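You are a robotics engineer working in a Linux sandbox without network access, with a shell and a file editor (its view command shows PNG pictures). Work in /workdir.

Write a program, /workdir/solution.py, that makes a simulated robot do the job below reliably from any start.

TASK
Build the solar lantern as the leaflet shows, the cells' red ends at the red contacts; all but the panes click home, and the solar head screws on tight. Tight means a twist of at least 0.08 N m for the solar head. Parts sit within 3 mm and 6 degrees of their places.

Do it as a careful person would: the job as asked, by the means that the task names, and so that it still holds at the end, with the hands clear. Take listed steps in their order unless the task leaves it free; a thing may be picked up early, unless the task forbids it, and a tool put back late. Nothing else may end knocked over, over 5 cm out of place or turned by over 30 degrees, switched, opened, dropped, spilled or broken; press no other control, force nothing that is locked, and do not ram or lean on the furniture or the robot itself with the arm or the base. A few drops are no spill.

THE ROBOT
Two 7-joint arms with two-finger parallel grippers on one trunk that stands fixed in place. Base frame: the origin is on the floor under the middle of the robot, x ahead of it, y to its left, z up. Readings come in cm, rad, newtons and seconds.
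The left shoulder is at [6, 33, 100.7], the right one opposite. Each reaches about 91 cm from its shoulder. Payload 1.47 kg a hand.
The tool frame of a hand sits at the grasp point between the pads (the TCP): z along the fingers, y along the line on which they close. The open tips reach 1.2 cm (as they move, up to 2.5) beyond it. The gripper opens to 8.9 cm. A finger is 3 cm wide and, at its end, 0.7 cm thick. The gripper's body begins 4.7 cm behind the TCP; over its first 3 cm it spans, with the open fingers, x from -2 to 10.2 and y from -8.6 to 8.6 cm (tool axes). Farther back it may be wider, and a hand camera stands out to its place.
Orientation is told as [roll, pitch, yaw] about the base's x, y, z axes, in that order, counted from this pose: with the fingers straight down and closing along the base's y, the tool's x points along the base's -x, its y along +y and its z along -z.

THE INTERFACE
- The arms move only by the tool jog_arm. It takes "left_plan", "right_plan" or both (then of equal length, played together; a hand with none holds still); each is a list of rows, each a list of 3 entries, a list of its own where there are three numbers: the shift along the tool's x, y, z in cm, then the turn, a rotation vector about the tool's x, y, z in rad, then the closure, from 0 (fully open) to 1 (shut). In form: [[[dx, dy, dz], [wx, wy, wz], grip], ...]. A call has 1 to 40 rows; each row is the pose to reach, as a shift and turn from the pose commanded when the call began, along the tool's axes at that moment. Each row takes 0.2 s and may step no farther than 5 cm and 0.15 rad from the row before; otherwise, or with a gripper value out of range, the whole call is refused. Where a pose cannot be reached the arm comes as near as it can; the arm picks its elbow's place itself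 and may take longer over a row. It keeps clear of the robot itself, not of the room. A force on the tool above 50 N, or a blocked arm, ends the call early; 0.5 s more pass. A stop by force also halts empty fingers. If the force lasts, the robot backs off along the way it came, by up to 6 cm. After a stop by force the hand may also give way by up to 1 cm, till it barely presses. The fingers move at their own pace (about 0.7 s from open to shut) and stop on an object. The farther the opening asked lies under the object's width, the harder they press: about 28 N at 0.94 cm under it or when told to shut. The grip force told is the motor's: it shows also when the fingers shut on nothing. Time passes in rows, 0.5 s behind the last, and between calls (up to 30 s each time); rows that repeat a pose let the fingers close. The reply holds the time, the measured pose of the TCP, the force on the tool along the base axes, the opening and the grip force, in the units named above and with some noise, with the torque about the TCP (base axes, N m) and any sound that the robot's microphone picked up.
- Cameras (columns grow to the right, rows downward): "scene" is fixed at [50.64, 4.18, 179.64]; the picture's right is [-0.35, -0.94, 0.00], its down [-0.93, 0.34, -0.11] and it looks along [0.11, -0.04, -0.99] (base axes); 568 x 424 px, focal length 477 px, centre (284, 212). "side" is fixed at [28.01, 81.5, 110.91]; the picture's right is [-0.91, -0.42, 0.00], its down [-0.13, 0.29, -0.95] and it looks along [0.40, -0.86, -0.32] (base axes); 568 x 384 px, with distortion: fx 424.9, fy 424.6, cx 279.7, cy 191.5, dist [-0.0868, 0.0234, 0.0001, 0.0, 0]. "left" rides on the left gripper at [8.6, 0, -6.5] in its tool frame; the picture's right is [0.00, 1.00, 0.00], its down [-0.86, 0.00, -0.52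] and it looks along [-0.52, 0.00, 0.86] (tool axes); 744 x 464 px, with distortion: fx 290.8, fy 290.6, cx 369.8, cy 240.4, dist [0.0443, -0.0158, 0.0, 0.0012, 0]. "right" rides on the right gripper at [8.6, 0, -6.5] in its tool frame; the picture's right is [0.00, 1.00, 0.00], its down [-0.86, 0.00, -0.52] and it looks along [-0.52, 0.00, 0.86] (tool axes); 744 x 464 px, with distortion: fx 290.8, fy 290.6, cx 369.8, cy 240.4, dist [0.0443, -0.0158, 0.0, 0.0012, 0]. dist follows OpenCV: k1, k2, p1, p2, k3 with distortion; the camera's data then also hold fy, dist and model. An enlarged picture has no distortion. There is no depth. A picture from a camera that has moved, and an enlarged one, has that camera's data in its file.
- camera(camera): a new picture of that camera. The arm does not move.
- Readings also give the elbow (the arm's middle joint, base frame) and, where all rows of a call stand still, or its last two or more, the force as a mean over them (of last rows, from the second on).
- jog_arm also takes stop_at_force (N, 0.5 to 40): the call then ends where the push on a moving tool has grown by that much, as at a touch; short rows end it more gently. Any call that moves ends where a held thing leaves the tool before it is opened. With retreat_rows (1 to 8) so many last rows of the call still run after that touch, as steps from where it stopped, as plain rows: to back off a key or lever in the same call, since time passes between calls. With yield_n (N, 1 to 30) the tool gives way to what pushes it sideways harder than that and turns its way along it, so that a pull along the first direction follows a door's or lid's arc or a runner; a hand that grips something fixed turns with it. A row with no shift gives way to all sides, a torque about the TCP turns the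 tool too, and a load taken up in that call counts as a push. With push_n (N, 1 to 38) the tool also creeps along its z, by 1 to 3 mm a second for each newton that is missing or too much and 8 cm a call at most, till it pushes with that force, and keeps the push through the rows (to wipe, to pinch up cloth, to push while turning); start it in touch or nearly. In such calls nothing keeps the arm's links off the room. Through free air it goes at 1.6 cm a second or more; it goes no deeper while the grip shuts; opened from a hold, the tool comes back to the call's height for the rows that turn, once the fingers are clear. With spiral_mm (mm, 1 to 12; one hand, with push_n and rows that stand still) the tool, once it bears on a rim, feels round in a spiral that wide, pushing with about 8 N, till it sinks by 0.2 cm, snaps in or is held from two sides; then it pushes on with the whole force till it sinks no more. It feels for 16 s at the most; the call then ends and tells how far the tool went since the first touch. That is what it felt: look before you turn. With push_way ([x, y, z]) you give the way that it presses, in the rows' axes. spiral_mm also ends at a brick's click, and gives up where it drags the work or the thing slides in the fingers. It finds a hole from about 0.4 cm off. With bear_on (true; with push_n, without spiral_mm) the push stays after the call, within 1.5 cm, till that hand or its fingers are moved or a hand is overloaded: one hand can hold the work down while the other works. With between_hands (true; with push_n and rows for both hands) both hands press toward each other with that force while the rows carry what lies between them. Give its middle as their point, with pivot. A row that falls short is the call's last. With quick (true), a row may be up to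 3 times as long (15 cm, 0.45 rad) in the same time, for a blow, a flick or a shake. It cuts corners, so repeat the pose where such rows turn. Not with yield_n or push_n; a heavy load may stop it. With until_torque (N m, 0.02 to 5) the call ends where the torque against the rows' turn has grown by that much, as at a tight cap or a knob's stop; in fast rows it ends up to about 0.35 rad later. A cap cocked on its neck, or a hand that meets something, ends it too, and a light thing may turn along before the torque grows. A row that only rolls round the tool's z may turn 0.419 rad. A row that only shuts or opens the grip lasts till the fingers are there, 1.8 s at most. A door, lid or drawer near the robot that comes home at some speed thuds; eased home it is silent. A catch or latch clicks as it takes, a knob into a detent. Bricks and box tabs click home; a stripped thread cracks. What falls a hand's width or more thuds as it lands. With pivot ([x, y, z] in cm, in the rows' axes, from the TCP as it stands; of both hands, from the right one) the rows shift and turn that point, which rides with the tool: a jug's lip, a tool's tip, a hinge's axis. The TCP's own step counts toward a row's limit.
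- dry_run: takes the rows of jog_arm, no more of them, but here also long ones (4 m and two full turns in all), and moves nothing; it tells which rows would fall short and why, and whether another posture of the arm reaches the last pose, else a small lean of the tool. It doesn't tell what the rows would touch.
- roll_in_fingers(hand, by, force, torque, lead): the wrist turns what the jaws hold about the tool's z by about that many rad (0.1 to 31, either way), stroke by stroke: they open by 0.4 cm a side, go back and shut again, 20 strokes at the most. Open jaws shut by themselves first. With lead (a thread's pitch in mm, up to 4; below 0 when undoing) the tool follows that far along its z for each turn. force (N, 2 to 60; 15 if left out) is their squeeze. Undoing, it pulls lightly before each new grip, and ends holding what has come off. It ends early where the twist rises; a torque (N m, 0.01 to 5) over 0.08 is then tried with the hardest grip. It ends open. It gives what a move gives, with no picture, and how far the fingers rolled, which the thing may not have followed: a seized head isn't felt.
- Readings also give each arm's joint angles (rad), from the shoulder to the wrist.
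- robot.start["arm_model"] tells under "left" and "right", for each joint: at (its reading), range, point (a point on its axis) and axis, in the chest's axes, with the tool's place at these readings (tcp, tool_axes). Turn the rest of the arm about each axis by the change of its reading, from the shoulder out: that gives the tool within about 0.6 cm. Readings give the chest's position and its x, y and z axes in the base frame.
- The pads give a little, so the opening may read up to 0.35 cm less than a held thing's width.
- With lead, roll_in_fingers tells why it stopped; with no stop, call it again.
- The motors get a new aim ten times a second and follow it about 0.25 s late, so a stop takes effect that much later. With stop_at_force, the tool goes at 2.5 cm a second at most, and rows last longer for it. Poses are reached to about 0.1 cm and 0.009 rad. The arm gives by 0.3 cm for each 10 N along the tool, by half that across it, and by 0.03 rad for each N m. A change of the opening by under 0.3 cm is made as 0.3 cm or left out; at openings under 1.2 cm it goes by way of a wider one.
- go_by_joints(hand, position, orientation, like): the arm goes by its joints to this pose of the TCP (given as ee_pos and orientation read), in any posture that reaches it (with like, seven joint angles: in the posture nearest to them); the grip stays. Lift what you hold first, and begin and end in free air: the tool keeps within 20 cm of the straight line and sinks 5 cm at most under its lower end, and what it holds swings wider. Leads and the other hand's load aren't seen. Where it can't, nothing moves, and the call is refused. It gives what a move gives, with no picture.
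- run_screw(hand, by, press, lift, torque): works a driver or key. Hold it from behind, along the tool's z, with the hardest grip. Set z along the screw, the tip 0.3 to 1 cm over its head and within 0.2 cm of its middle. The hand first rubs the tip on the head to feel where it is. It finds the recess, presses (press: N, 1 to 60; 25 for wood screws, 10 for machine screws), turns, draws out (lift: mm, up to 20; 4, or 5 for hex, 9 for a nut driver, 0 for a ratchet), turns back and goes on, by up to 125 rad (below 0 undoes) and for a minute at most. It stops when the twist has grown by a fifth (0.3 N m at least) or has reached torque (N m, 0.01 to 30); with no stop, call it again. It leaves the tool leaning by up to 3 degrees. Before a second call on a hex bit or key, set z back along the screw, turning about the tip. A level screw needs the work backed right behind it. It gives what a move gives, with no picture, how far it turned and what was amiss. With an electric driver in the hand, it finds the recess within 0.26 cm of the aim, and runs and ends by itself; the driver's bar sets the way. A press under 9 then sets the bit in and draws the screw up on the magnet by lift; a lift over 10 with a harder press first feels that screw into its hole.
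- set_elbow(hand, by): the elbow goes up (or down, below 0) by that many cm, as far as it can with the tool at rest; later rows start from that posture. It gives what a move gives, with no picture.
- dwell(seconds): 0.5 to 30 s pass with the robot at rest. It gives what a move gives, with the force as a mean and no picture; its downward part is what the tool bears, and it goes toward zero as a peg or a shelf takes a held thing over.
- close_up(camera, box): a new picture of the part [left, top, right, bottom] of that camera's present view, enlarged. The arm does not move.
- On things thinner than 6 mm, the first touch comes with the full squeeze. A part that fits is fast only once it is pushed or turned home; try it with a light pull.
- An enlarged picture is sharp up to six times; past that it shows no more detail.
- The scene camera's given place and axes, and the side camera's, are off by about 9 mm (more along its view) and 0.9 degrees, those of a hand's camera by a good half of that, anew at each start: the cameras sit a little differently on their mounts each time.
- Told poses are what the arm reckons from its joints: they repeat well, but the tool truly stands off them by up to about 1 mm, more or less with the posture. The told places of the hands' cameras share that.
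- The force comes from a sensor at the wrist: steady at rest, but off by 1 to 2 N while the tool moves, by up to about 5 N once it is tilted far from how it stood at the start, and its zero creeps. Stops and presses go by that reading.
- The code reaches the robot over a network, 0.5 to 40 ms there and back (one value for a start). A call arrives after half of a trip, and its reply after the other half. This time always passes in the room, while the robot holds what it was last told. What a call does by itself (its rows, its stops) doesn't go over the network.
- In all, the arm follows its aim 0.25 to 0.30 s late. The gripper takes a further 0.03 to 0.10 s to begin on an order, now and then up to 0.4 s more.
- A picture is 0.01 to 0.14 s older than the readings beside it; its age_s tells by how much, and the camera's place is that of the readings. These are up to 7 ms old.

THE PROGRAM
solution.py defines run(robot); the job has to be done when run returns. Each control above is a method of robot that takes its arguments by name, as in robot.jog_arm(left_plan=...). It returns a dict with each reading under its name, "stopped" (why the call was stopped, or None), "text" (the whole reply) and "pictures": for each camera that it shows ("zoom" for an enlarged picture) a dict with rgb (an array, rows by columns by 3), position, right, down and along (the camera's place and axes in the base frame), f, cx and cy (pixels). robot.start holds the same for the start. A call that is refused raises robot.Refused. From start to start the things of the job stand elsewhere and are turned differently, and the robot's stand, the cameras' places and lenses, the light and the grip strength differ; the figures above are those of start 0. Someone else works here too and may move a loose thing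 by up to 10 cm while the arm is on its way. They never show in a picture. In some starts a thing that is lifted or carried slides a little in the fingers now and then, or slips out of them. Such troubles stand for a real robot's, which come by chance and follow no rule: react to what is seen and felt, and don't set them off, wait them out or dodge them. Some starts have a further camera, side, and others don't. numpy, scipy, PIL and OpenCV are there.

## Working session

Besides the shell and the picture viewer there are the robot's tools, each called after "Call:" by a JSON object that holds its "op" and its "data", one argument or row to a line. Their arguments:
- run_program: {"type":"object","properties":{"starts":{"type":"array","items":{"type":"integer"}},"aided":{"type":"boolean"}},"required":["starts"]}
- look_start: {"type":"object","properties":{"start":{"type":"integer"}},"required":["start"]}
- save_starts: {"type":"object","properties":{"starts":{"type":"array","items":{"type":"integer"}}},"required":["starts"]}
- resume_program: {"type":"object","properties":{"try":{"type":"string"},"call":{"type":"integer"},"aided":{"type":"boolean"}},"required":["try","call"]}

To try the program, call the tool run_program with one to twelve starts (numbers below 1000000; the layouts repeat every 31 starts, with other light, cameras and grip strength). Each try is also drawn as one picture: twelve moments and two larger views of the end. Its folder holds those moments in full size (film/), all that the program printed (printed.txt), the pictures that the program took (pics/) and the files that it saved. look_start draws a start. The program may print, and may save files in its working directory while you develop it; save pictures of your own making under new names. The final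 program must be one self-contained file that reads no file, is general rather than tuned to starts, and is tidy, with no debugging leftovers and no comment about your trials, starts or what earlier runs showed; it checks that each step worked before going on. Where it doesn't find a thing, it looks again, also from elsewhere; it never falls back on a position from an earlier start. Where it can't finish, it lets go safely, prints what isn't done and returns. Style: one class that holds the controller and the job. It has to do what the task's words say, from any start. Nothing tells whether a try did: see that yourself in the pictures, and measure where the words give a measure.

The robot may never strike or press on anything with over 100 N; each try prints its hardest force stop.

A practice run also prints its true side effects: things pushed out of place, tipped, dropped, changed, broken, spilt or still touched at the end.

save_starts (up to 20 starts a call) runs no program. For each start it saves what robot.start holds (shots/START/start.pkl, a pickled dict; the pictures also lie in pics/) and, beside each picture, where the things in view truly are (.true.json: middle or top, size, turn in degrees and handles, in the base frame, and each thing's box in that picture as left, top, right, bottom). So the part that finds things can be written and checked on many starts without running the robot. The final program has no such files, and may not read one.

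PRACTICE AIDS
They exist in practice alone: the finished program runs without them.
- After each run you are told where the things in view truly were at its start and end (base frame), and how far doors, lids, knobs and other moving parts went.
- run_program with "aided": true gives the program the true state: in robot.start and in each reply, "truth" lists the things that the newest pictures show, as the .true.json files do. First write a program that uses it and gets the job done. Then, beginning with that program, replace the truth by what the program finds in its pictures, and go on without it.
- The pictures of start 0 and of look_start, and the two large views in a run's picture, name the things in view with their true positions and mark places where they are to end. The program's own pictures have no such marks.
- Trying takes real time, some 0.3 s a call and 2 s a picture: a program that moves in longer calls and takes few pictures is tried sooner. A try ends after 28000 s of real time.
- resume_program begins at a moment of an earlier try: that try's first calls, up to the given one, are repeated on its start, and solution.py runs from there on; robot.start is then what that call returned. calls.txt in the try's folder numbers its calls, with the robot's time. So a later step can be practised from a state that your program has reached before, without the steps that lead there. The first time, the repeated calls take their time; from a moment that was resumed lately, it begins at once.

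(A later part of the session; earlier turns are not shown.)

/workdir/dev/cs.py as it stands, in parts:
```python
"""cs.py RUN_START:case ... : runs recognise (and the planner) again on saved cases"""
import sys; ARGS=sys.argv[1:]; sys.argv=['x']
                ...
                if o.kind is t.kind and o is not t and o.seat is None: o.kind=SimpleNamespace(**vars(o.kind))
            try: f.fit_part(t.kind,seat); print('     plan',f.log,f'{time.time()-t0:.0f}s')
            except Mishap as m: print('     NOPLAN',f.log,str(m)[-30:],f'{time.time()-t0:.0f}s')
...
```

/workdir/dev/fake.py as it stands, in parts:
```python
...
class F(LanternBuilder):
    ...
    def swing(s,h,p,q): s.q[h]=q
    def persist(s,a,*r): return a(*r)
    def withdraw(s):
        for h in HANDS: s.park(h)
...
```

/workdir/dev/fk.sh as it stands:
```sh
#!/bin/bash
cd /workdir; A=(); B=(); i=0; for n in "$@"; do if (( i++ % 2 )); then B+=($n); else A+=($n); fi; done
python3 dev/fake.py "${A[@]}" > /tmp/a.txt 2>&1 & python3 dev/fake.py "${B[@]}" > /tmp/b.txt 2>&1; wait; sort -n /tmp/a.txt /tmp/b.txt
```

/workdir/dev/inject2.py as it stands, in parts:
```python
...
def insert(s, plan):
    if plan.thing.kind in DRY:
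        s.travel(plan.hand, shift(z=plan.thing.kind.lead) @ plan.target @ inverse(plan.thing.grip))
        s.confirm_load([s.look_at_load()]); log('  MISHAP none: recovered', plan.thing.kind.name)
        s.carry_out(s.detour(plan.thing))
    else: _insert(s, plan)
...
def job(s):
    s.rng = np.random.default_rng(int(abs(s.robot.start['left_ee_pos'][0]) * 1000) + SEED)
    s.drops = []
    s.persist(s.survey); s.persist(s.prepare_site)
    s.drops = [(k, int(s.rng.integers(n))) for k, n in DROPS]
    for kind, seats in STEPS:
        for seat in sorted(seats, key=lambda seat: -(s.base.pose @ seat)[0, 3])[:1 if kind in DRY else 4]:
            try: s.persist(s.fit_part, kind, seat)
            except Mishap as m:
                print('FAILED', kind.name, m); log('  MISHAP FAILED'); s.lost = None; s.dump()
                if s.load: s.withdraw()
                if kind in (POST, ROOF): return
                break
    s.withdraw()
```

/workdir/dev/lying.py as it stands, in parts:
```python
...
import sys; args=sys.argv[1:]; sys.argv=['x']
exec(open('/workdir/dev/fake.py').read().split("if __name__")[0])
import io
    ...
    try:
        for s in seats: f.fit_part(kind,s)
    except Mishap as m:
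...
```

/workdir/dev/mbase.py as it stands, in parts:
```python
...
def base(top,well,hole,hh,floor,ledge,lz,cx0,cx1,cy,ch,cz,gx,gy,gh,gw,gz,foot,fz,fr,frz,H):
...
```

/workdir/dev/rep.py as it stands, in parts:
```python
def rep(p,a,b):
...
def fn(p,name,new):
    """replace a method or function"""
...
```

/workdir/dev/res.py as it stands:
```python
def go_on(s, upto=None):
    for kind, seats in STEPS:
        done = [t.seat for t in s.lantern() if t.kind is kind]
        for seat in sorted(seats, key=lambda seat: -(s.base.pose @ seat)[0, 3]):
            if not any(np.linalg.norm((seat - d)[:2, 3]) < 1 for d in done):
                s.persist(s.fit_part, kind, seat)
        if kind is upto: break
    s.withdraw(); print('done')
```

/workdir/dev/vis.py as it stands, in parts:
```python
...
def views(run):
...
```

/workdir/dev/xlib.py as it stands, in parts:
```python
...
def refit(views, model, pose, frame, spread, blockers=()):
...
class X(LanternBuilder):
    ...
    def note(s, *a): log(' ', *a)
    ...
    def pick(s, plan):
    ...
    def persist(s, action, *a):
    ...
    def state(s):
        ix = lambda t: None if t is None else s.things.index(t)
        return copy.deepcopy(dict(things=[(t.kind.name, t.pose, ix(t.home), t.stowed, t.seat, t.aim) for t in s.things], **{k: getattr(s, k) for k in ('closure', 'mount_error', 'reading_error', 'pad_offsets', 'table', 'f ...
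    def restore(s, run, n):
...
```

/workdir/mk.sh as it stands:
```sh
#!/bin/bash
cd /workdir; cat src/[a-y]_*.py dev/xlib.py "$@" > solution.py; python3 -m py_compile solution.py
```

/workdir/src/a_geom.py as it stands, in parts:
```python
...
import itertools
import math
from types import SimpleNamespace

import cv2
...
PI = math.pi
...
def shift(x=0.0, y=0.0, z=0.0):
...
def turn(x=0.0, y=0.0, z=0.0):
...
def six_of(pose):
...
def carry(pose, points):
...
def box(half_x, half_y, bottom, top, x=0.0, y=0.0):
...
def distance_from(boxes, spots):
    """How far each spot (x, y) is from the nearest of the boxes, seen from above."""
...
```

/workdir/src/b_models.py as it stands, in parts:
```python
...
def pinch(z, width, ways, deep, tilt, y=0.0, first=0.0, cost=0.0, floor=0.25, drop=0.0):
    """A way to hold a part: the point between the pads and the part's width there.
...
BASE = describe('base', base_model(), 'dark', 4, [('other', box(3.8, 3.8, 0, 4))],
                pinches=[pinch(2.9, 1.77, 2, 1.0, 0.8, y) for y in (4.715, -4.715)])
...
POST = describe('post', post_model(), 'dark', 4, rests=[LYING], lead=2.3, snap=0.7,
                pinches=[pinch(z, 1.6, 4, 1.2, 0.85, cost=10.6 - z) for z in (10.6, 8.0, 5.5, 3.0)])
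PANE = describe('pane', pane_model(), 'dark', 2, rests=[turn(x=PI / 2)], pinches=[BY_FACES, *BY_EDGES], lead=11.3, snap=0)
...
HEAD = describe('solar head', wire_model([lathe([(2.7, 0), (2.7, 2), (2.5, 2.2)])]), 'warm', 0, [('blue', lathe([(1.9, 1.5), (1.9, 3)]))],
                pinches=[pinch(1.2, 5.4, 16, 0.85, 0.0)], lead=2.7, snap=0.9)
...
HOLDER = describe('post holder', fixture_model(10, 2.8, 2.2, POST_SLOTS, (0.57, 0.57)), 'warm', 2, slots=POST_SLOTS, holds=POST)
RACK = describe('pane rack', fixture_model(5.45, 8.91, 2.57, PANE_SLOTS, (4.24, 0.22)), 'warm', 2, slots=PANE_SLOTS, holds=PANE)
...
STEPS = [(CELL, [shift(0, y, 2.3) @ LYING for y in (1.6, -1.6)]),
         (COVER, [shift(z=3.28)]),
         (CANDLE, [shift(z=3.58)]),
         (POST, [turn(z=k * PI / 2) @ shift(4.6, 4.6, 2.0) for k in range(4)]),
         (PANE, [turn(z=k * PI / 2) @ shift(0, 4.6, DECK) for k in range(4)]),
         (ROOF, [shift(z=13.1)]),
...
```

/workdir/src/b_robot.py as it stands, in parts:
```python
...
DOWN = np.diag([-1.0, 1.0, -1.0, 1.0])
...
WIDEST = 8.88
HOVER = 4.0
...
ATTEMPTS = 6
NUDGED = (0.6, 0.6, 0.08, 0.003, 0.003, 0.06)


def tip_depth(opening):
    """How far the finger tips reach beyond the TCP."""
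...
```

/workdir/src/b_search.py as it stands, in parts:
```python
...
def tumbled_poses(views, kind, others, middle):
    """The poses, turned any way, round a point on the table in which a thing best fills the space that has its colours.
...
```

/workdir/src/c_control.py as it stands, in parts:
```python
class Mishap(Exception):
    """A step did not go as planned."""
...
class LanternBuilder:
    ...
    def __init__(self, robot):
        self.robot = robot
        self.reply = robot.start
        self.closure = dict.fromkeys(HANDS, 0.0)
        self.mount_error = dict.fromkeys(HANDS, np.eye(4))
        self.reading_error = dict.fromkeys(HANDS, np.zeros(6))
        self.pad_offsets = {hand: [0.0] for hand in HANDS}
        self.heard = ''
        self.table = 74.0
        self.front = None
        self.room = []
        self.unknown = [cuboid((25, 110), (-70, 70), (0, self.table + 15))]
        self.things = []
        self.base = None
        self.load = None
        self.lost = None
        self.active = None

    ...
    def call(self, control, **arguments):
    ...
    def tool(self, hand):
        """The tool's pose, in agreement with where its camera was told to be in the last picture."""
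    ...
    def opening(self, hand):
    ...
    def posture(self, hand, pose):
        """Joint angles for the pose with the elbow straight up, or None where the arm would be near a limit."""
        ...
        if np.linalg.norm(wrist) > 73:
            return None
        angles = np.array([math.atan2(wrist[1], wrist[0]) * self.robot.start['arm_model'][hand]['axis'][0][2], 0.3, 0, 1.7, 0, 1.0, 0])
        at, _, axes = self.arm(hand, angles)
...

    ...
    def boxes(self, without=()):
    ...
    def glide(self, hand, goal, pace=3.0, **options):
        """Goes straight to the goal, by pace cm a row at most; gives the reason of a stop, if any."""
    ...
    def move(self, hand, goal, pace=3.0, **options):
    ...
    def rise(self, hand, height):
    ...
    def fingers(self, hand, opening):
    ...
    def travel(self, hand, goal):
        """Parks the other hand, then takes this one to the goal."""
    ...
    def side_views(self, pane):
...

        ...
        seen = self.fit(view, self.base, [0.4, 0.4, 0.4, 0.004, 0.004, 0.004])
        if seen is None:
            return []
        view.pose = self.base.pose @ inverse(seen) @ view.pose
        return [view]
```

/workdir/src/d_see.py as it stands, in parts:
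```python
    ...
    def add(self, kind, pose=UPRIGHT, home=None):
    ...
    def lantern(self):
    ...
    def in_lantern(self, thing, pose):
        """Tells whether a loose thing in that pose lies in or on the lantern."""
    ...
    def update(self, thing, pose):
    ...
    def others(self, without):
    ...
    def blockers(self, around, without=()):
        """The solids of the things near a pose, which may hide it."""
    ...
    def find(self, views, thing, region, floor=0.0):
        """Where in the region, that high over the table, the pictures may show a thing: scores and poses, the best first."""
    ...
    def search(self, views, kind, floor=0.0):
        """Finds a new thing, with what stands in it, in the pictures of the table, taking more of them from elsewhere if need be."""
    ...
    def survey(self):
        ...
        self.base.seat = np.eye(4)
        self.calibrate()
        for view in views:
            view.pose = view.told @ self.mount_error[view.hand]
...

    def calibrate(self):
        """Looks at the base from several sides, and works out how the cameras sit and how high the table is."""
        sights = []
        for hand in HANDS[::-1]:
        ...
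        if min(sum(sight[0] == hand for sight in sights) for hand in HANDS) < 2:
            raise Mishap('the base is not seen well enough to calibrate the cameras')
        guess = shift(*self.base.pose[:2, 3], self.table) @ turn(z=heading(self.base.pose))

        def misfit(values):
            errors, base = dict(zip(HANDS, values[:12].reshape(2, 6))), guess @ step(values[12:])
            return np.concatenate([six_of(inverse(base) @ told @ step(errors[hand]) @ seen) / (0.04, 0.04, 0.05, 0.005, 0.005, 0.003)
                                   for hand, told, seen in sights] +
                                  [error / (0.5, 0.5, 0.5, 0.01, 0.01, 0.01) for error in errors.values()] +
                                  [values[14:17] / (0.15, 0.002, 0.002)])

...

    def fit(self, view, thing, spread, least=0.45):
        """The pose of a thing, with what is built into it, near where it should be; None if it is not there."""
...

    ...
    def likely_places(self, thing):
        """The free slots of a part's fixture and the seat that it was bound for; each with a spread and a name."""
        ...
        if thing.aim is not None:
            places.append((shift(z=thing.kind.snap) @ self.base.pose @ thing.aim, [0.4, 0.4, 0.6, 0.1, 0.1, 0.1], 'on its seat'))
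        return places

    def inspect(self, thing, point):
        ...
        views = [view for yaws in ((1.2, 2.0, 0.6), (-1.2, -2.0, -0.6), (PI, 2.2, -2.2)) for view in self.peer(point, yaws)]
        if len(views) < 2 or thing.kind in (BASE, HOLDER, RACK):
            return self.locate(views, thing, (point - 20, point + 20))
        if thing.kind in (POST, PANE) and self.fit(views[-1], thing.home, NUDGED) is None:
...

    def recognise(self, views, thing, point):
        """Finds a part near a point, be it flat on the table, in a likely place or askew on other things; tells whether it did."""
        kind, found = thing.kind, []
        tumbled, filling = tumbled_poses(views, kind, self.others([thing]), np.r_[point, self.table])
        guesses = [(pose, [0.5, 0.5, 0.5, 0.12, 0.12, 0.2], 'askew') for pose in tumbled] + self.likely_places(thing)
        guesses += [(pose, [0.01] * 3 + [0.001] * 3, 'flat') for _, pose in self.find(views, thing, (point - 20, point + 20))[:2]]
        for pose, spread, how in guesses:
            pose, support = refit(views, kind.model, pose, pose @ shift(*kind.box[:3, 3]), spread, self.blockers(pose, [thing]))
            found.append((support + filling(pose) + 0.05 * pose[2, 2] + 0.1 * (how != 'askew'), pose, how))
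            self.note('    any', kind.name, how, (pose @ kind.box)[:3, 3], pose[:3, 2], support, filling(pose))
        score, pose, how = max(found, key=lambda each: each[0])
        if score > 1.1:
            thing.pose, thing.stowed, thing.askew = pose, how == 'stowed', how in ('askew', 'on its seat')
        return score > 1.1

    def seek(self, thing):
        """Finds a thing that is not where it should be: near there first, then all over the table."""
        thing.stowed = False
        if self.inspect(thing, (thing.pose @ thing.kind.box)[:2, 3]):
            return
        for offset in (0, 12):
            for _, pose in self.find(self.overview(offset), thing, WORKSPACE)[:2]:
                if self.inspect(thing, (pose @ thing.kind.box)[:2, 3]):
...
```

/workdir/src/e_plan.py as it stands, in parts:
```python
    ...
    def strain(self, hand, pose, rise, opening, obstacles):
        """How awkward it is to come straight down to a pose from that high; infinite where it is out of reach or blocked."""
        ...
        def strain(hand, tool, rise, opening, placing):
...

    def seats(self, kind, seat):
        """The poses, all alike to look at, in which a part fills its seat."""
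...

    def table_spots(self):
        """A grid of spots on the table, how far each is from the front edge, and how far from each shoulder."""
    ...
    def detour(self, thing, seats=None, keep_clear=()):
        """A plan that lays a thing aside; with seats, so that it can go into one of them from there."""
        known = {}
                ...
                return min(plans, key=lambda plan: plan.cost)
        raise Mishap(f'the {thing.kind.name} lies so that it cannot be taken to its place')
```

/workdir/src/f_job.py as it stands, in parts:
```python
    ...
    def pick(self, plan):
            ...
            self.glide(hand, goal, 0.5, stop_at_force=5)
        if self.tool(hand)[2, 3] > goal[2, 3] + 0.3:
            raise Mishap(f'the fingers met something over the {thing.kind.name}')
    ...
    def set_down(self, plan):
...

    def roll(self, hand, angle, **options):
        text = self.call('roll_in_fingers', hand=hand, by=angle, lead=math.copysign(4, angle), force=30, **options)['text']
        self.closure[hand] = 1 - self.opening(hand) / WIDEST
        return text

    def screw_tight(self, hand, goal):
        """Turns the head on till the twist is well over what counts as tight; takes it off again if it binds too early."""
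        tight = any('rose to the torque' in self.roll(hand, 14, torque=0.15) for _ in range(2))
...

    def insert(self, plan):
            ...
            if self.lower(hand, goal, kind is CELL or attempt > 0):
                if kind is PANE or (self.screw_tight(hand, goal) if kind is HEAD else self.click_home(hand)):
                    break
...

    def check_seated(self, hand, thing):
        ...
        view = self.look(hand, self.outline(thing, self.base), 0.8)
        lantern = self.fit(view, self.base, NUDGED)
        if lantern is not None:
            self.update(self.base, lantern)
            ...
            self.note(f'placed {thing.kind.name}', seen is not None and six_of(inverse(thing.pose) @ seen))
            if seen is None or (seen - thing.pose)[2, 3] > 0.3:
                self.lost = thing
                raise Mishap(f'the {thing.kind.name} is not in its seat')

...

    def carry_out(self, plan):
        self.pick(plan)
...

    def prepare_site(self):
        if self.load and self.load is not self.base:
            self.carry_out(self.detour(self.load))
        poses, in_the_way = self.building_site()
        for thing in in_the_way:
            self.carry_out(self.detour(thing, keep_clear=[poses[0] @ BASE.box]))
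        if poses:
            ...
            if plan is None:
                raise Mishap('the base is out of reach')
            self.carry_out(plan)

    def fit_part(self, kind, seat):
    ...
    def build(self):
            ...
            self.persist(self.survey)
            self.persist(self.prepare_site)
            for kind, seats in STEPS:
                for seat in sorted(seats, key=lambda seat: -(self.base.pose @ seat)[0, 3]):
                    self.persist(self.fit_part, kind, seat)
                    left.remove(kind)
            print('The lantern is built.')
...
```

View /workdir/view/m.png

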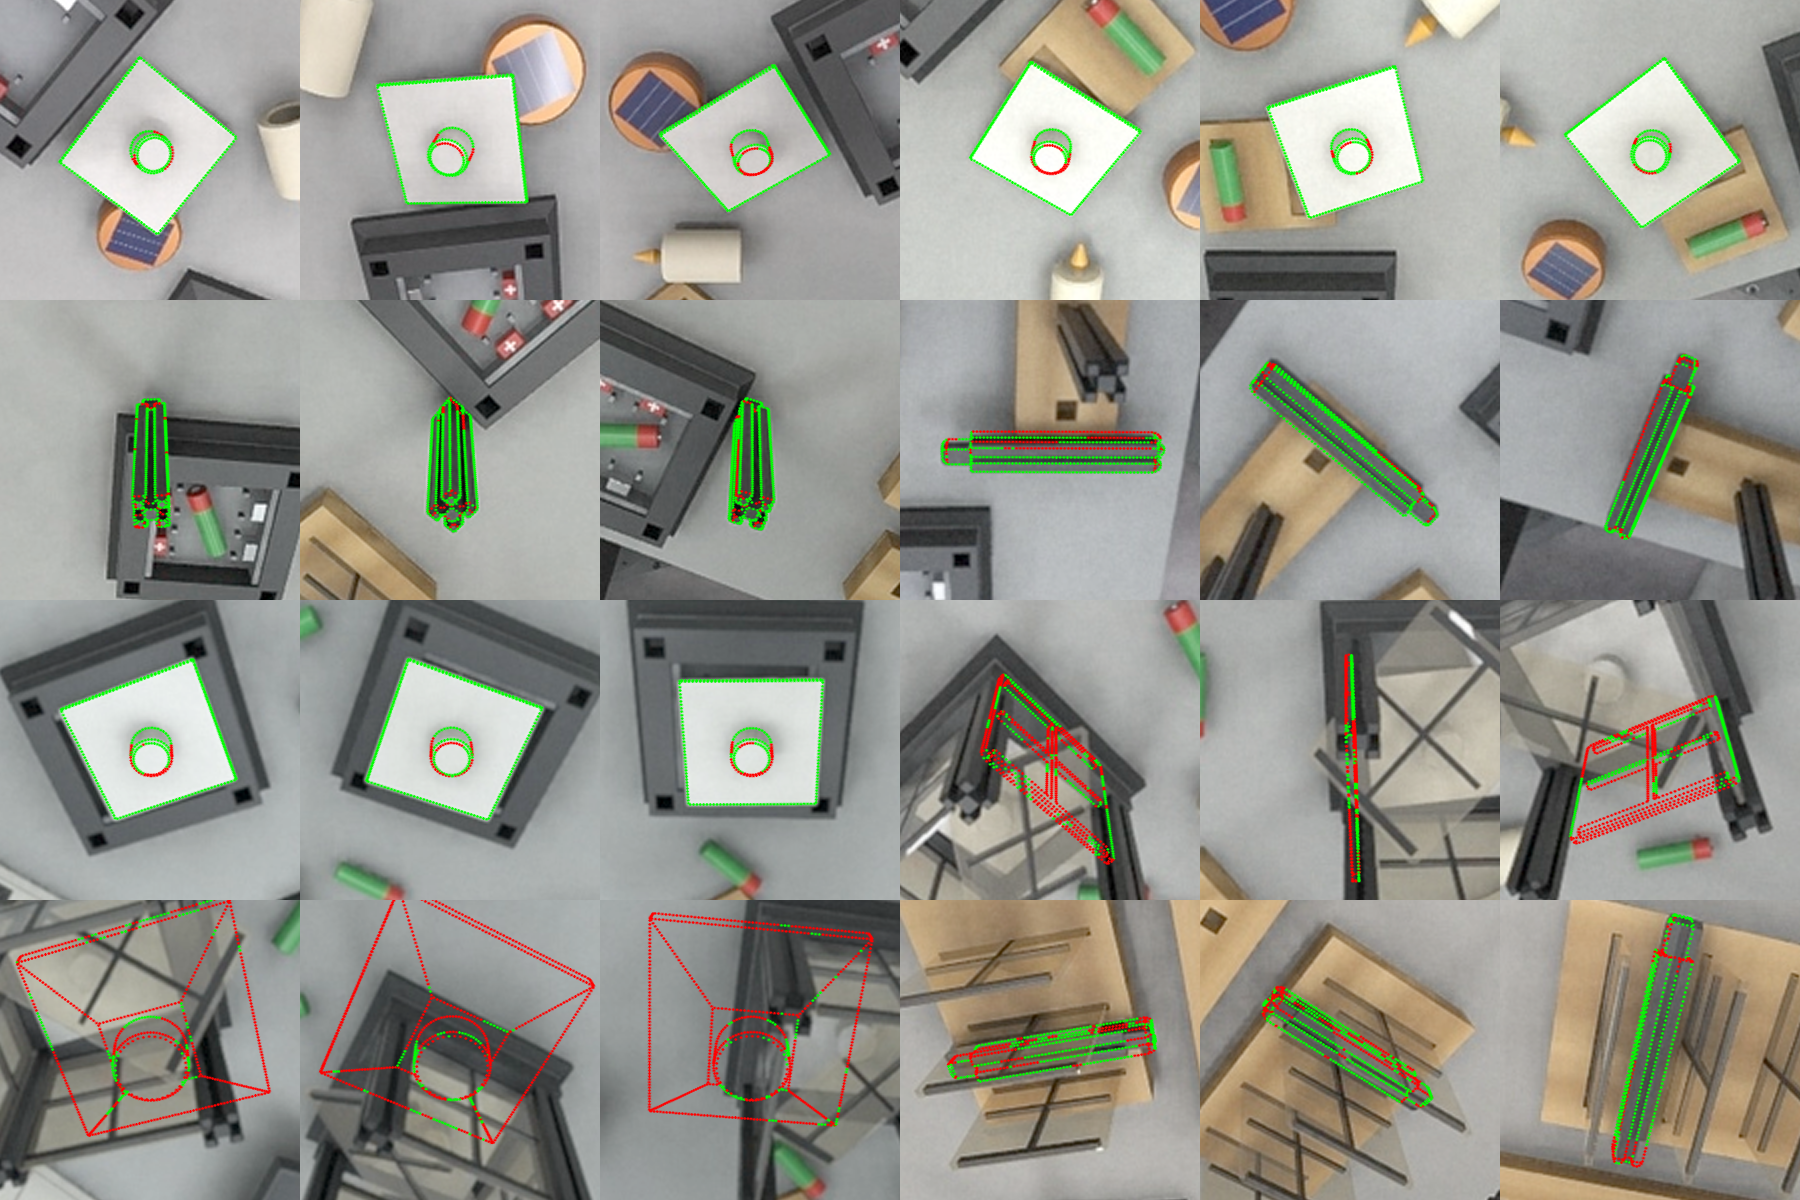

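```bash
cd /workdir; python3 - <<'EOF'
import sys; sys.path.insert(0,'dev')
from rep import *
p='src/d_see.py'
rep(p,"        self.calibrate()\n        for view in views:","        self.sights = self.sight_base()\n        self.calibrate(0.15)\n        for view in views:")
rep(p,'''    def calibrate(self):
        """Looks at the base from several sides, and works out how the cameras sit and how high the table is."""
''','''    def sight_base(self):
        """Looks at the base from several sides; gives for each picture the hand, its camera's told pose and the base's pose in that camera."""
''')
rep(p,'''calibrate the cameras')
        guess =''','''calibrate the cameras')
        return sights

    def calibrate(self, doubt):
        """Works out how the cameras sit, where the base is and how high the table, which is known within the doubt."""
        guess =''')
rep(p,"for hand, told, seen in sights] +","for hand, told, seen in self.sights] +")
rep(p,"[values[14:17] / (0.15, 0.002, 0.002)])","[values[14:17] / (doubt, 0.002, 0.002)])")
rep(p,'''    def fit(self, view, thing, spread, least=0.45):''','''    def feel_table(self):
        """Touches a free spot of the table with the finger tips, and corrects the cameras and all heights by what it feels."""
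        spots, inland, reach = self.table_spots()
        space = np.minimum(distance_from([*self.room, *self.boxes()], spots), inland)
        poses = [shift(*spots[k], self.table + tip_depth(0)) @ turn(z=yaw) @ DOWN
                 for k in np.argsort(0.1 * np.abs(reach['left'] - 50) - np.minimum(space, 5))[:100] for yaw in (PI, 2, -2)]
        obstacles = self.obstacles('left')
        pose = next((pose for pose in poses if self.strain('left', pose, HOVER, 0, obstacles) < 1.5), poses[0])
        self.fingers('left', 0)
        self.travel('left', shift(z=HOVER) @ pose)
        self.move('left', shift(z=1.2) @ pose, 0.5, stop_at_force=5)
        if not self.glide('left', shift(z=-1.2) @ pose, 0.1, stop_at_force=2.5):
            raise Mishap('the table is not felt where it was seen')
        change = self.tool('left')[2, 3] - pose[2, 3]
        self.table += change
        for thing in self.things:
            thing.pose = shift(z=change) @ thing.pose
        self.calibrate(0.003)
        self.note('  TABLE', change, self.table, *[six_of(e) * [1, 1, 1, 100, 100, 100] for e in self.mount_error.values()], self.base.pose[:3, 3])
        self.rise('left', HOVER)

    def fit(self, view, thing, spread, least=0.45):''')
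rep('src/c_control.py',"        self.heard = ''\n","        self.sights = []\n        self.heard = ''\n")
fn(p,'recognise','''
    def recognise(self, views, thing, point):
        """Finds a part near a point, be it flat on the table, in a likely place or askew on other things; tells whether it did."""
        kind, found = thing.kind, []
        tumbled, filling = tumbled_poses(views, kind, self.others([thing]), np.r_[point, self.table])
        flat = [(pose, [0.01, 0.01, 0.01, 0.001, 0.001, 0.001], 'flat') for _, pose in self.find(views, thing, (point - 20, point + 20))[:2]]
        guesses = flat + [(pose, [0.5, 0.5, 0.5, 0.12, 0.12, 0.2], 'askew') for pose in tumbled]
        if kind is POST:
            guesses += [(pose @ shift(z=12.1) @ turn(y=PI), np.add(spread, (0, 0, 0.8, 0, 0, 0)), how) for pose, spread, how in guesses[:5]]
        for pose, spread, how in guesses + self.likely_places(thing):
            pose, support = refit(views, kind.model, pose, pose @ shift(*kind.box[:3, 3]), spread, self.blockers(pose, [thing]))
            if support > 0.5 and carry(pose, kind.model.corners)[:, 2].min() > self.table - 0.4:
                found.append((support + 0.5 * filling(pose) + 0.05 * pose[2, 2] + 0.07 * (how != 'askew'), pose, how))
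            self.note('    any', kind.name, how, (pose @ kind.box)[:3, 3], pose[:3, 2], support, filling(pose))
        score, pose, how = max(found, key=lambda each: each[0], default=(0, None, None))
        if score < 0.85:
            return False
        if not kind.turns and pose[2, 2] < 0.9:
            pose = pose @ turn(z=math.atan2(-pose[2, 1], -pose[2, 0]))
        thing.pose, thing.stowed, thing.askew = pose, how == 'stowed', how in ('askew', 'on its seat')
        return True
''')
rep(p,"[0.4, 0.4, 0.6, 0.1, 0.1, 0.1], 'on its seat'","[0.2, 0.2, 0.8, 0.02, 0.02, 0.02], 'on its seat'")
rep(p,'''        if len(views) < 2 or thing.kind in (BASE, HOLDER, RACK):
''','''        if views and thing is self.base and (pose := self.fit(views[-1], thing, TURNED, 0.6)) is not None:
            self.update(thing, pose)
            return True
        if len(views) < 2 or thing.kind in (BASE, HOLDER, RACK):
''')
rep('src/b_robot.py',"NUDGED = (0.6, 0.6, 0.08, 0.003, 0.003, 0.06)\n","NUDGED = (0.6, 0.6, 0.08, 0.003, 0.003, 0.06)\nTURNED = (1.0, 1.0, 0.05, 0.002, 0.002, 0.45)\n")
rep('src/b_models.py',"for z in (10.6, 8.0, 5.5, 3.0)])","for z in (10.6, 8.0, 5.5, 3.0)] +\n                [pinch(12.0, 1.6, 4, 0.5, 0.85, cost=8), pinch(0.3, 1.0, 4, 0.5, -1, cost=9)])")
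p='src/e_plan.py'
rep(p,"""        raise Mishap(f'the {thing.kind.name} lies so that it cannot be taken to its place')""","        return None")
rep(p,"so that it can go into one of them from there.\"\"\"","so that it can go into one of them from there. None if there is none.\"\"\"")
p='src/f_job.py'
fn(p,'carry_out','''
    def lay_aside(self, thing, keep_clear=()):
        plan = self.detour(thing, keep_clear=keep_clear)
        if plan is None:
            raise Mishap(f'the {thing.kind.name} cannot be laid aside')
        self.pick(plan)
        self.set_down(plan)
''')
rep(p,"""            self.carry_out(self.detour(self.load))
        poses, in_the_way""","""            self.lay_aside(self.load)
        poses, in_the_way""")
rep(p,"self.carry_out(self.detour(thing, keep_clear=[poses[0] @ BASE.box]))","self.lay_aside(thing, [poses[0] @ BASE.box])")
rep(p,"""                raise Mishap('the base is out of reach')
            self.carry_out(plan)""","""                raise Mishap('the base is out of reach')
            self.pick(plan)
            self.set_down(plan)""")
rep(p,"                self.carry_out(self.detour(self.load))\n        if self.load:","                self.lay_aside(self.load)\n        if self.load:")
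fn(p,'fit_part','''
    def fit_part(self, kind, seats):
        """Builds in one part of a kind, on the farthest free seat that it can be taken to, by way of the table if need be.

        A part in the hand goes first, then one that has fallen on the lantern, then one that has left its fixture.
        """
        filled = np.array([thing.seat[:3, 3] for thing in self.lantern() if thing.kind is kind] + [(0, 0, -9)])
        free = sorted((seat for seat in seats if np.linalg.norm(filled - seat[:3, 3], axis=1).min() > 1), key=lambda seat: -(self.base.pose @ seat)[0, 3])
        free = [self.seats(kind, seat) for seat in free]
        loose = sorted((thing for thing in self.things if thing.kind is kind and thing.seat is None), key=lambda thing: -thing.pose[1, 3])
        loose = [self.load] if self.load else [thing for thing in loose if self.in_lantern(thing, thing.pose)] or loose
        for group in ([thing for thing in loose if thing.stowed == stowed] for stowed in (False, True)):
            plan = self.first_plan(group, free)
            if plan is None and group and (aside := self.detour(group[0], sum(free, []))):
                self.pick(aside)
                self.set_down(aside)
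                plan = self.first_plan(group[:1], free)
            if plan:
                self.pick(plan)
                return self.insert(plan)
        raise Mishap(f'the {kind.name} lies so that it cannot be taken to its place')
''')
rep('src/e_plan.py',"    def seats(self, kind, seat):",'''    def first_plan(self, things, seats):
        """A plan that takes one of the things straight to the first of the seats (lists of poses) for which there is one."""
        return next((plan for poses in seats for thing in things if (plan := self.plan(thing, thing.pose, poses, True))), None)

    def seats(self, kind, seat):''')
rep(p,"""            for kind, seats in STEPS:
                for seat in sorted(seats, key=lambda seat: -(self.base.pose @ seat)[0, 3]):
                    self.persist(self.fit_part, kind, seat)
""","""            for kind, seats in STEPS:
                for _ in seats:
                    self.persist(self.fit_part, kind, seats)
""")
rep(p,"            self.persist(self.prepare_site)","            self.persist(self.feel_table)\n            self.persist(self.prepare_site)")
fn(p,'roll','''
    def roll(self, hand, angle, **options):
        """Turns the head in the fingers; gives how far they rolled, and whether the twist rose to the torque asked for."""
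        text = self.call('roll_in_fingers', hand=hand, by=angle, lead=math.copysign(4, angle), force=30, **options)['text']
        self.closure[hand] = 1 - self.opening(hand) / WIDEST
        return float(re.search(r'rolled: (-?[\\d.]+)', text)[1]), 'rose to the torque' in text
''')
fn(p,'screw_tight','''
    def screw_tight(self, hand):
        """Turns the head on till the twist is well over what counts as tight; takes it off again if it binds within its first turn."""
        rolled, tight = self.roll(hand, 14, torque=0.15)
        if tight and rolled > 2 * PI:
            return True
        self.roll(hand, -14)
        self.fingers(hand, 0)
        return False
''')
rep(p,"self.screw_tight(hand, goal) if","self.screw_tight(hand) if")
rep('src/a_geom.py',"import math\n","import math\nimport re\n")
rep(p,"        lantern = self.fit(view, self.base, NUDGED)\n","        lantern = self.fit(view, self.base, TURNED if thing.kind is HEAD else NUDGED)\n")
rep(p,"""            if seen is None or (seen - thing.pose)[2, 3] > 0.3:
                self.lost = thing
                raise Mishap(f'the {thing.kind.name} is not in its seat')""","""            if seen is None:
                self.lost = thing
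                raise Mishap(f'the {thing.kind.name} is not in its seat')
            if (seen - thing.pose)[2, 3] > 0.3:
                thing.pose, thing.askew = seen, True
                raise Mishap(f'the {thing.kind.name} stands too high')""")
rep(p,"        if self.tool(hand)[2, 3] > goal[2, 3] + 0.3:","        if self.tool(hand)[2, 3] > goal[2, 3] + (0.5 if thing.askew else 0.3):")
# dev
rep('dev/fake.py',"    def persist(s,a,*r): return a(*r)","    def persist(s,a,*r): return a(*r)\n    def feel_table(s): pass")
rep('dev/res.py',"""        done = [t.seat for t in s.lantern() if t.kind is kind]
        for seat in sorted(seats, key=lambda seat: -(s.base.pose @ seat)[0, 3]):
            if not any(np.linalg.norm((seat - d)[:2, 3]) < 1 for d in done):
                s.persist(s.fit_part, kind, seat)""","""        for _ in range(len(seats) - sum(t.kind is kind for t in s.lantern())): s.persist(s.fit_part, kind, seats)""")
rep('dev/cs.py',"f.fit_part(t.kind,seat)","f.fit_part(t.kind,seats)")
rep('dev/lying.py',"for s in seats: f.fit_part(kind,s)","for s in seats: f.fit_part(kind,seats)")
rep('dev/inject2.py',"""        for seat in sorted(seats, key=lambda seat: -(s.base.pose @ seat)[0, 3])[:1 if kind in DRY else 4]:
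            try: s.persist(s.fit_part, kind, seat)""","""        for seat in seats[:1 if kind in DRY else 4]:
            try: s.persist(s.fit_part, kind, seats)""")
rep('dev/inject2.py',"s.carry_out(s.detour(plan.thing))","s.lay_aside(plan.thing)")
rep('dev/inject2.py',"s.persist(s.survey); ","s.persist(s.survey); s.persist(s.feel_table); ")
rep('dev/xlib.py',"'room', 'unknown', 'active')","'room', 'unknown', 'active', 'sights')")
EOF
./mk.sh dev/full.py; V=2 P=1 python3 dev/cs.py 30_101:4 30_104:5 30_102:0 30_100:4
```

```text
30_101 4 post True [ 57.6  -23.29  77.32] [ 1.   -0.02 -0.  ] askew [([57.6, -23.2, 77.2], 90), ([62.9, -6.4, 82.1], 0)] 14s
      askew [ 57.6  -23.25  77.57] [-1.   -0.   -0.04] 0.67 0.58
      askew [ 57.59 -23.41  77.84] [-0.99  0.07 -0.08] 0.61 0.62
     NOPLAN [] t cannot be taken to its place 7s
30_104 5 pane True [53.04  0.56 80.36] [ 0.26 -0.96  0.07] askew [([53.1, 0.5, 80.4], 94), ([58.9, -1.7, 82.7], 0)] 16s
      askew [53.04  0.56 80.36] [ 0.26 -0.96  0.07] 0.76 0.27
      askew [52.95  0.53 80.29] [ 0.25 -0.96  0.08] 0.73 0.27
     NOPLAN [] t cannot be taken to its place 1s
30_102 0 cell True [53.98 -0.33 76.28] [ 0.41 -0.91  0.  ] askew [([54.0, -0.3, 76.3], 29), ([49.7, 12.0, 75.2], 0)] 5s
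      askew [53.98 -0.33 76.28] [ 0.41 -0.91  0.  ] 0.91 0.68
     plan ['cellL'] 0s
30_100 4 pane True [57.95 -9.59 82.77] [0.02 0.01 1.  ] askew [([57.8, -9.4, 83.4], 1), ([62.4, -4.9, 82.7], 0)] 7s
      on its seat [57.95 -9.59 82.77] [0.02 0.01 1.  ] 0.79 0.17
      askew [ 59.86 -11.47  83.04] [-0.06  0.44  0.9 ] 0.46 0.37
     NOPLAN ['paneR'] re is no clear way for the arm 2s
```

```bash
cd /workdir; time dev/fk.sh $(seq 0 30) | sed 's/\[[0-9.]*\]//g' | cut -c1-170
```

```text
0 (79,-5) overL>(59,14) baseR0.3/0.3>(59,-1) ndleR0.2/0.2>(61,9) ndleL0.8/0.8  39s
1 (68,3) overL>(71,39) baseL>(56,0) ndleR>(65,-17) ndleR0.8/0.8  41s
2 (69,-10) overL>(60,33) baseR>(59,-7) ndleR0.8/0.8 paneR0.1/0.1 roofL0.1/0.1  28s
3 (72,-3) ndleL>(59,26) baseR>(56,-8) ndleL0.8/0.8  26s
4 (66,5) overR>(49,-15) baseL>(56,0) ndleL0.8/0.8 postR0.2/0.2  31s
5 (73,-7) overL>(60,36) baseR>(59,-4) ndleL0.2/0.2>(67,31) ndleL0.8/0.8  23s
6 (65,-8) baseR>(58,-6) ndleL0.8/0.8  29s
7 (68,-7) overL>(49,31) baseR>(58,-6) ndleL0.8/0.8  19s
8 (58,-2) ndleL0.2/0.2>(61,12) ndleL0.8/0.8  40s
9 (68,8) overL>(54,35) ndleL>(65,26) baseL>(54,0) ndleL0.8/0.8  36s
10 (62,-6) baseR>(58,-6) ndleL>(50,9) ndleL0.8/0.8  34s
11 (55,1) ndleR0.8/0.8  26s
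12 (52,-9) ndleR0.8/0.8 postR0.2/0.2 postR0.1/0.1  33s
13 (67,-6) ndleL>(65,8) baseR>(58,-5) ndleR0.8/0.8 paneR0.1/0.1  22s
14 (69,-6) overL>(67,33) baseR0.1/0.1>(58,-3) ndleL0.8/0.8  26s
15 (68,2) overL>(67,38) baseL>(57,-1) ndleR0.8/0.8 postR0.1/0.1  32s
16 (71,-6) overL>(59,19) baseR>(59,-5) ndleR0.3/0.3>(63,21) ndleL0.8/0.8 paneR0.1/0.1 headL0.2/0.2>(66,18)  48s
17 (69,3) overL>(66,19) baseL>(57,-2) ndleL0.2/0.2>(68,20) ndleL0.8/0.8  42s
18 (76,-2) overL>(67,39) baseR0.2/0.2>(59,-5) ndleR0.4/0.4>(57,4) ndleL0.8/0.8 roofL0.2/0.2  26s
19 (74,-0) overL>(54,31) ndleL>(67,14) baseR0.1/0.1>(58,-3) ndleL0.8/0.8  27s
20 (71,8) overL>(54,28) baseL>(58,-3) ndleR0.3/0.3>(69,17) ndleL0.8/0.8  29s
21 (74,0) overL>(68,35) baseL0.1/0.1>(59,-5) ndleR0.3/0.3>(69,11) ndleR0.8/0.8  55s
22 (58,2) baseL>(56,1) ndleL0.8/0.8 postR0.1/0.1 postR0.1/0.1  35s
23 (69,0) overL>(66,17) baseL>(58,-4) ndleR0.3/0.3>(68,19) ndleL0.8/0.8 roofL0.5/0.4>(58,40)  43s
24 (65,3) ndleL>(69,13) baseL>(58,-3) ndleR0.9/0.8  41s
25 (66,-3) baseR>(59,-5) ndleL0.9/0.8 roofL0.2/0.2  22s
26 (64,-4) overR>(49,-16) baseR>(59,-2) ndleR>(49,-19) ndleR0.8/0.8 postR0.1/0.1  51s
27 (63,2) baseL>(57,-2) ndleR0.8/0.8  35s
28 (69,-7) overL>(50,28) baseR>(58,-6) ndleR0.8/0.8  32s
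29 (79,4) overL>(62,24) baseL0.3/0.3>(63,0) ndleR0.4/0.4>(62,28) ndleL0.8/0.8 postR0.2/0.2 paneR0.2/0.2 paneR0.1/0.1  39s
30 (68,-1) overL>(51,22) baseL>(58,-3) ndleR0.2/0.2>(48,-5) ndleR0.8/0.8  37s
real	9m21.486s
user	17m16.683s
sys	0m0.550s
```

```bash
cd /workdir && ls && wc -l src/*.py solution.py && cat mk.sh && cat dev/full.py && cat dev/xlib.py
```

```text
__pycache__
dev
ev.sh
lg.sh
mk.sh
mont.py
pics
runs
shots
solution.py
src
start0
tab.py
view
   306 src/a_geom.py
    98 src/b_models.py
    70 src/b_robot.py
   253 src/b_search.py
   291 src/c_control.py
   297 src/d_see.py
   120 src/e_plan.py
   261 src/f_job.py
  1768 solution.py
  3464 total
#!/bin/bash
cd /workdir; cat src/[a-y]_*.py dev/xlib.py "$@" > solution.py; python3 -m py_compile solution.py
def job(s): s.build()

import pickle, time, traceback, io
np.set_printoptions(precision=2, suppress=True, linewidth=220)
LOG = io.StringIO()
def log(*a): print(*[round(float(x), 2) if isinstance(x, (float, np.floating)) else x for x in a], file=LOG)
_refit = refit
def refit(views, model, pose, frame, spread, blockers=()):
    p, q = _refit(views, model, pose, frame, spread, blockers)
    if X.who:
        log('      fit', X.who, [v.n for v in views], six_of(inverse(frame) @ p @ inverse(pose) @ frame), q)
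        for v in views: FITS.append((v.n, X.who, p, q))
    return p, q
FITS = []
STATES = {}
CASES = []
import copy
KINDS = {k.name: k for k in (BASE, CELL, COVER, CANDLE, POST, PANE, ROOF, HEAD, REST, HOLDER, RACK)}
class X(LanternBuilder):
    who = None
    def __init__(s, robot):
        super().__init__(robot); s.truth = robot.start.get('truth'); s.views = []; s.n = 0
    def call(s, control, **a):
        s.n += 1
        r = super().call(control, **a)
        if r.get('truth'): s.truth = r['truth']
        if control != 'close_up':
            h = a.get('hand') or ('left' if 'left_plan' in a else 'right')
            extra = [l.replace('the force on the tool changed by as much as was asked; the commanded pose now lies on the row\'s line, as far along as the tool got','touch')[:300] for l in r['text'].splitlines() if not l.startswith(('clock', 'left_', 'right_', 'chest', 'left joints', 'right joints'))]
            log('   ', s.n, f"{r['clock']:.0f}s", control[:4], h[0], np.array(r[h + '_ee_pos']), 'F', np.array(r[h + '_ft_force']).round(1), 'w', r[h + '_grip_width'], 'j3', r[h + '_joint angles'][2], {k: v for k, v in a.items() if 'plan' not in k and k not in ('position', 'like', 'orientation', 'hand', 'push_way')} or '', extra or '')
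        else: s.rgb = r['pictures']['zoom']['rgb']
        return r
    def look(s, hand, pts=None, margin=1.):
        v = super().look(hand, pts, margin); v.n = len(s.views)
        s.views.append(dict(tag=f'c{s.n}', hand=hand, told=v.told, pose=v.pose, focal=v.focal, centre=v.centre, jpg=cv2.imencode('.jpg', s.rgb, [1, 96])[1], opening=s.opening(hand), truth=s.truth, things=s.world()['things']))
        return v
    def note(s, *a): log(' ', *a)
    def world(s): return dict(room=s.room, front=s.front, things=[(t.kind.name, t.pose, next((k for k, o in enumerate(s.things) if o is t.home and t.stowed), None)) for t in s.things])
    def fit(s, view, thing, *a, **k): X.who = thing.kind.name; return super().fit(view, thing, *a, **k)
    def find(s, *a, **k): X.who = None; return super().find(*a, **k)
    def seek(s, t):
        log('  seek', t.kind.name, t.pose[:3, 3]); super().seek(t); c = (t.pose @ t.kind.box)[:3, 3]
        near = min(s.truth or [], key=lambda o: np.linalg.norm(c - o['centre']), default=None)
        log('  seek found', c, t.pose[:3, 2], 'stowed' * t.stowed, near and (near['name'], np.array(near['centre'])))
    def recognise(s, views, t, point):
        X.who = None; CASES.append(dict(ids=[v.n for v in views], thing=s.things.index(t), point=point, state=s.state(), truth=s.truth)); return super().recognise(views, t, point)
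    def confirm_load(s, *a, **k): X.who = s.load.kind.name; return super().confirm_load(*a, **k)
    def survey(s):
        super().survey(); pickle.dump(s.world(), open('world.pkl', 'wb'))
        log('SURVEY', s.table, *[six_of(e) * [1, 1, 1, 100, 100, 100] for e in s.mount_error.values()], [(t.kind.name, t.pose[:2, 3]) for t in s.things if not t.stowed])
    def pick(s, plan):
        log('PICK', plan.thing.kind.name, plan.hand, 'call', s.n, plan.thing.pose[:3, 3], '->', plan.target[:3, 3], 'cost', plan.cost); return super().pick(plan)
    def persist(s, action, *a):
        STATES[s.n] = s.state(); log('STEP', s.n, action.__name__, a[0].name if a else ''); return super().persist(action, *a)
    def state(s):
        ix = lambda t: None if t is None else s.things.index(t)
        return copy.deepcopy(dict(things=[(t.kind.name, t.pose, ix(t.home), t.stowed, t.seat, t.aim) for t in s.things], **{k: getattr(s, k) for k in ('closure', 'mount_error', 'reading_error', 'pad_offsets', 'table', 'front', 'room', 'unknown', 'active', 'sights')}))
    def restore(s, run, n):
        S = dict(pickle.load(open(f'/workdir/runs/{run}/states.pkl', 'rb'))[n]); T = S.pop('things'); vars(s).update(S)
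        s.things = [Thing(KINDS[k], p, None, st, seat=se, aim=a) for k, p, h, st, se, a in T]
        for t, r in zip(s.things, T): t.home = None if r[2] is None else s.things[r[2]]
        s.base = s.things[0]; s.n = n
        import json
        s.robot.start['pictures'] = {h: dict(json.load(open(f'/workdir/runs/{run}/pics/000_{h}.json')), rgb=np.zeros((464, 744, 3))) for h in HANDS}
    def dump(s):
        pickle.dump(STATES, open('states.pkl', 'wb')); pickle.dump(CASES, open('cases.pkl', 'wb'))
        pickle.dump(s.views, open('views.pkl', 'wb')); pickle.dump(FITS, open('fits.pkl', 'wb')); open('log.txt', 'w').write(LOG.getvalue())
def run(robot):
    s = X(robot)
    try: job(s)
    except Exception as e: log(traceback.format_exc()); print('EXC', repr(e)[:150])
    finally: s.dump()
```

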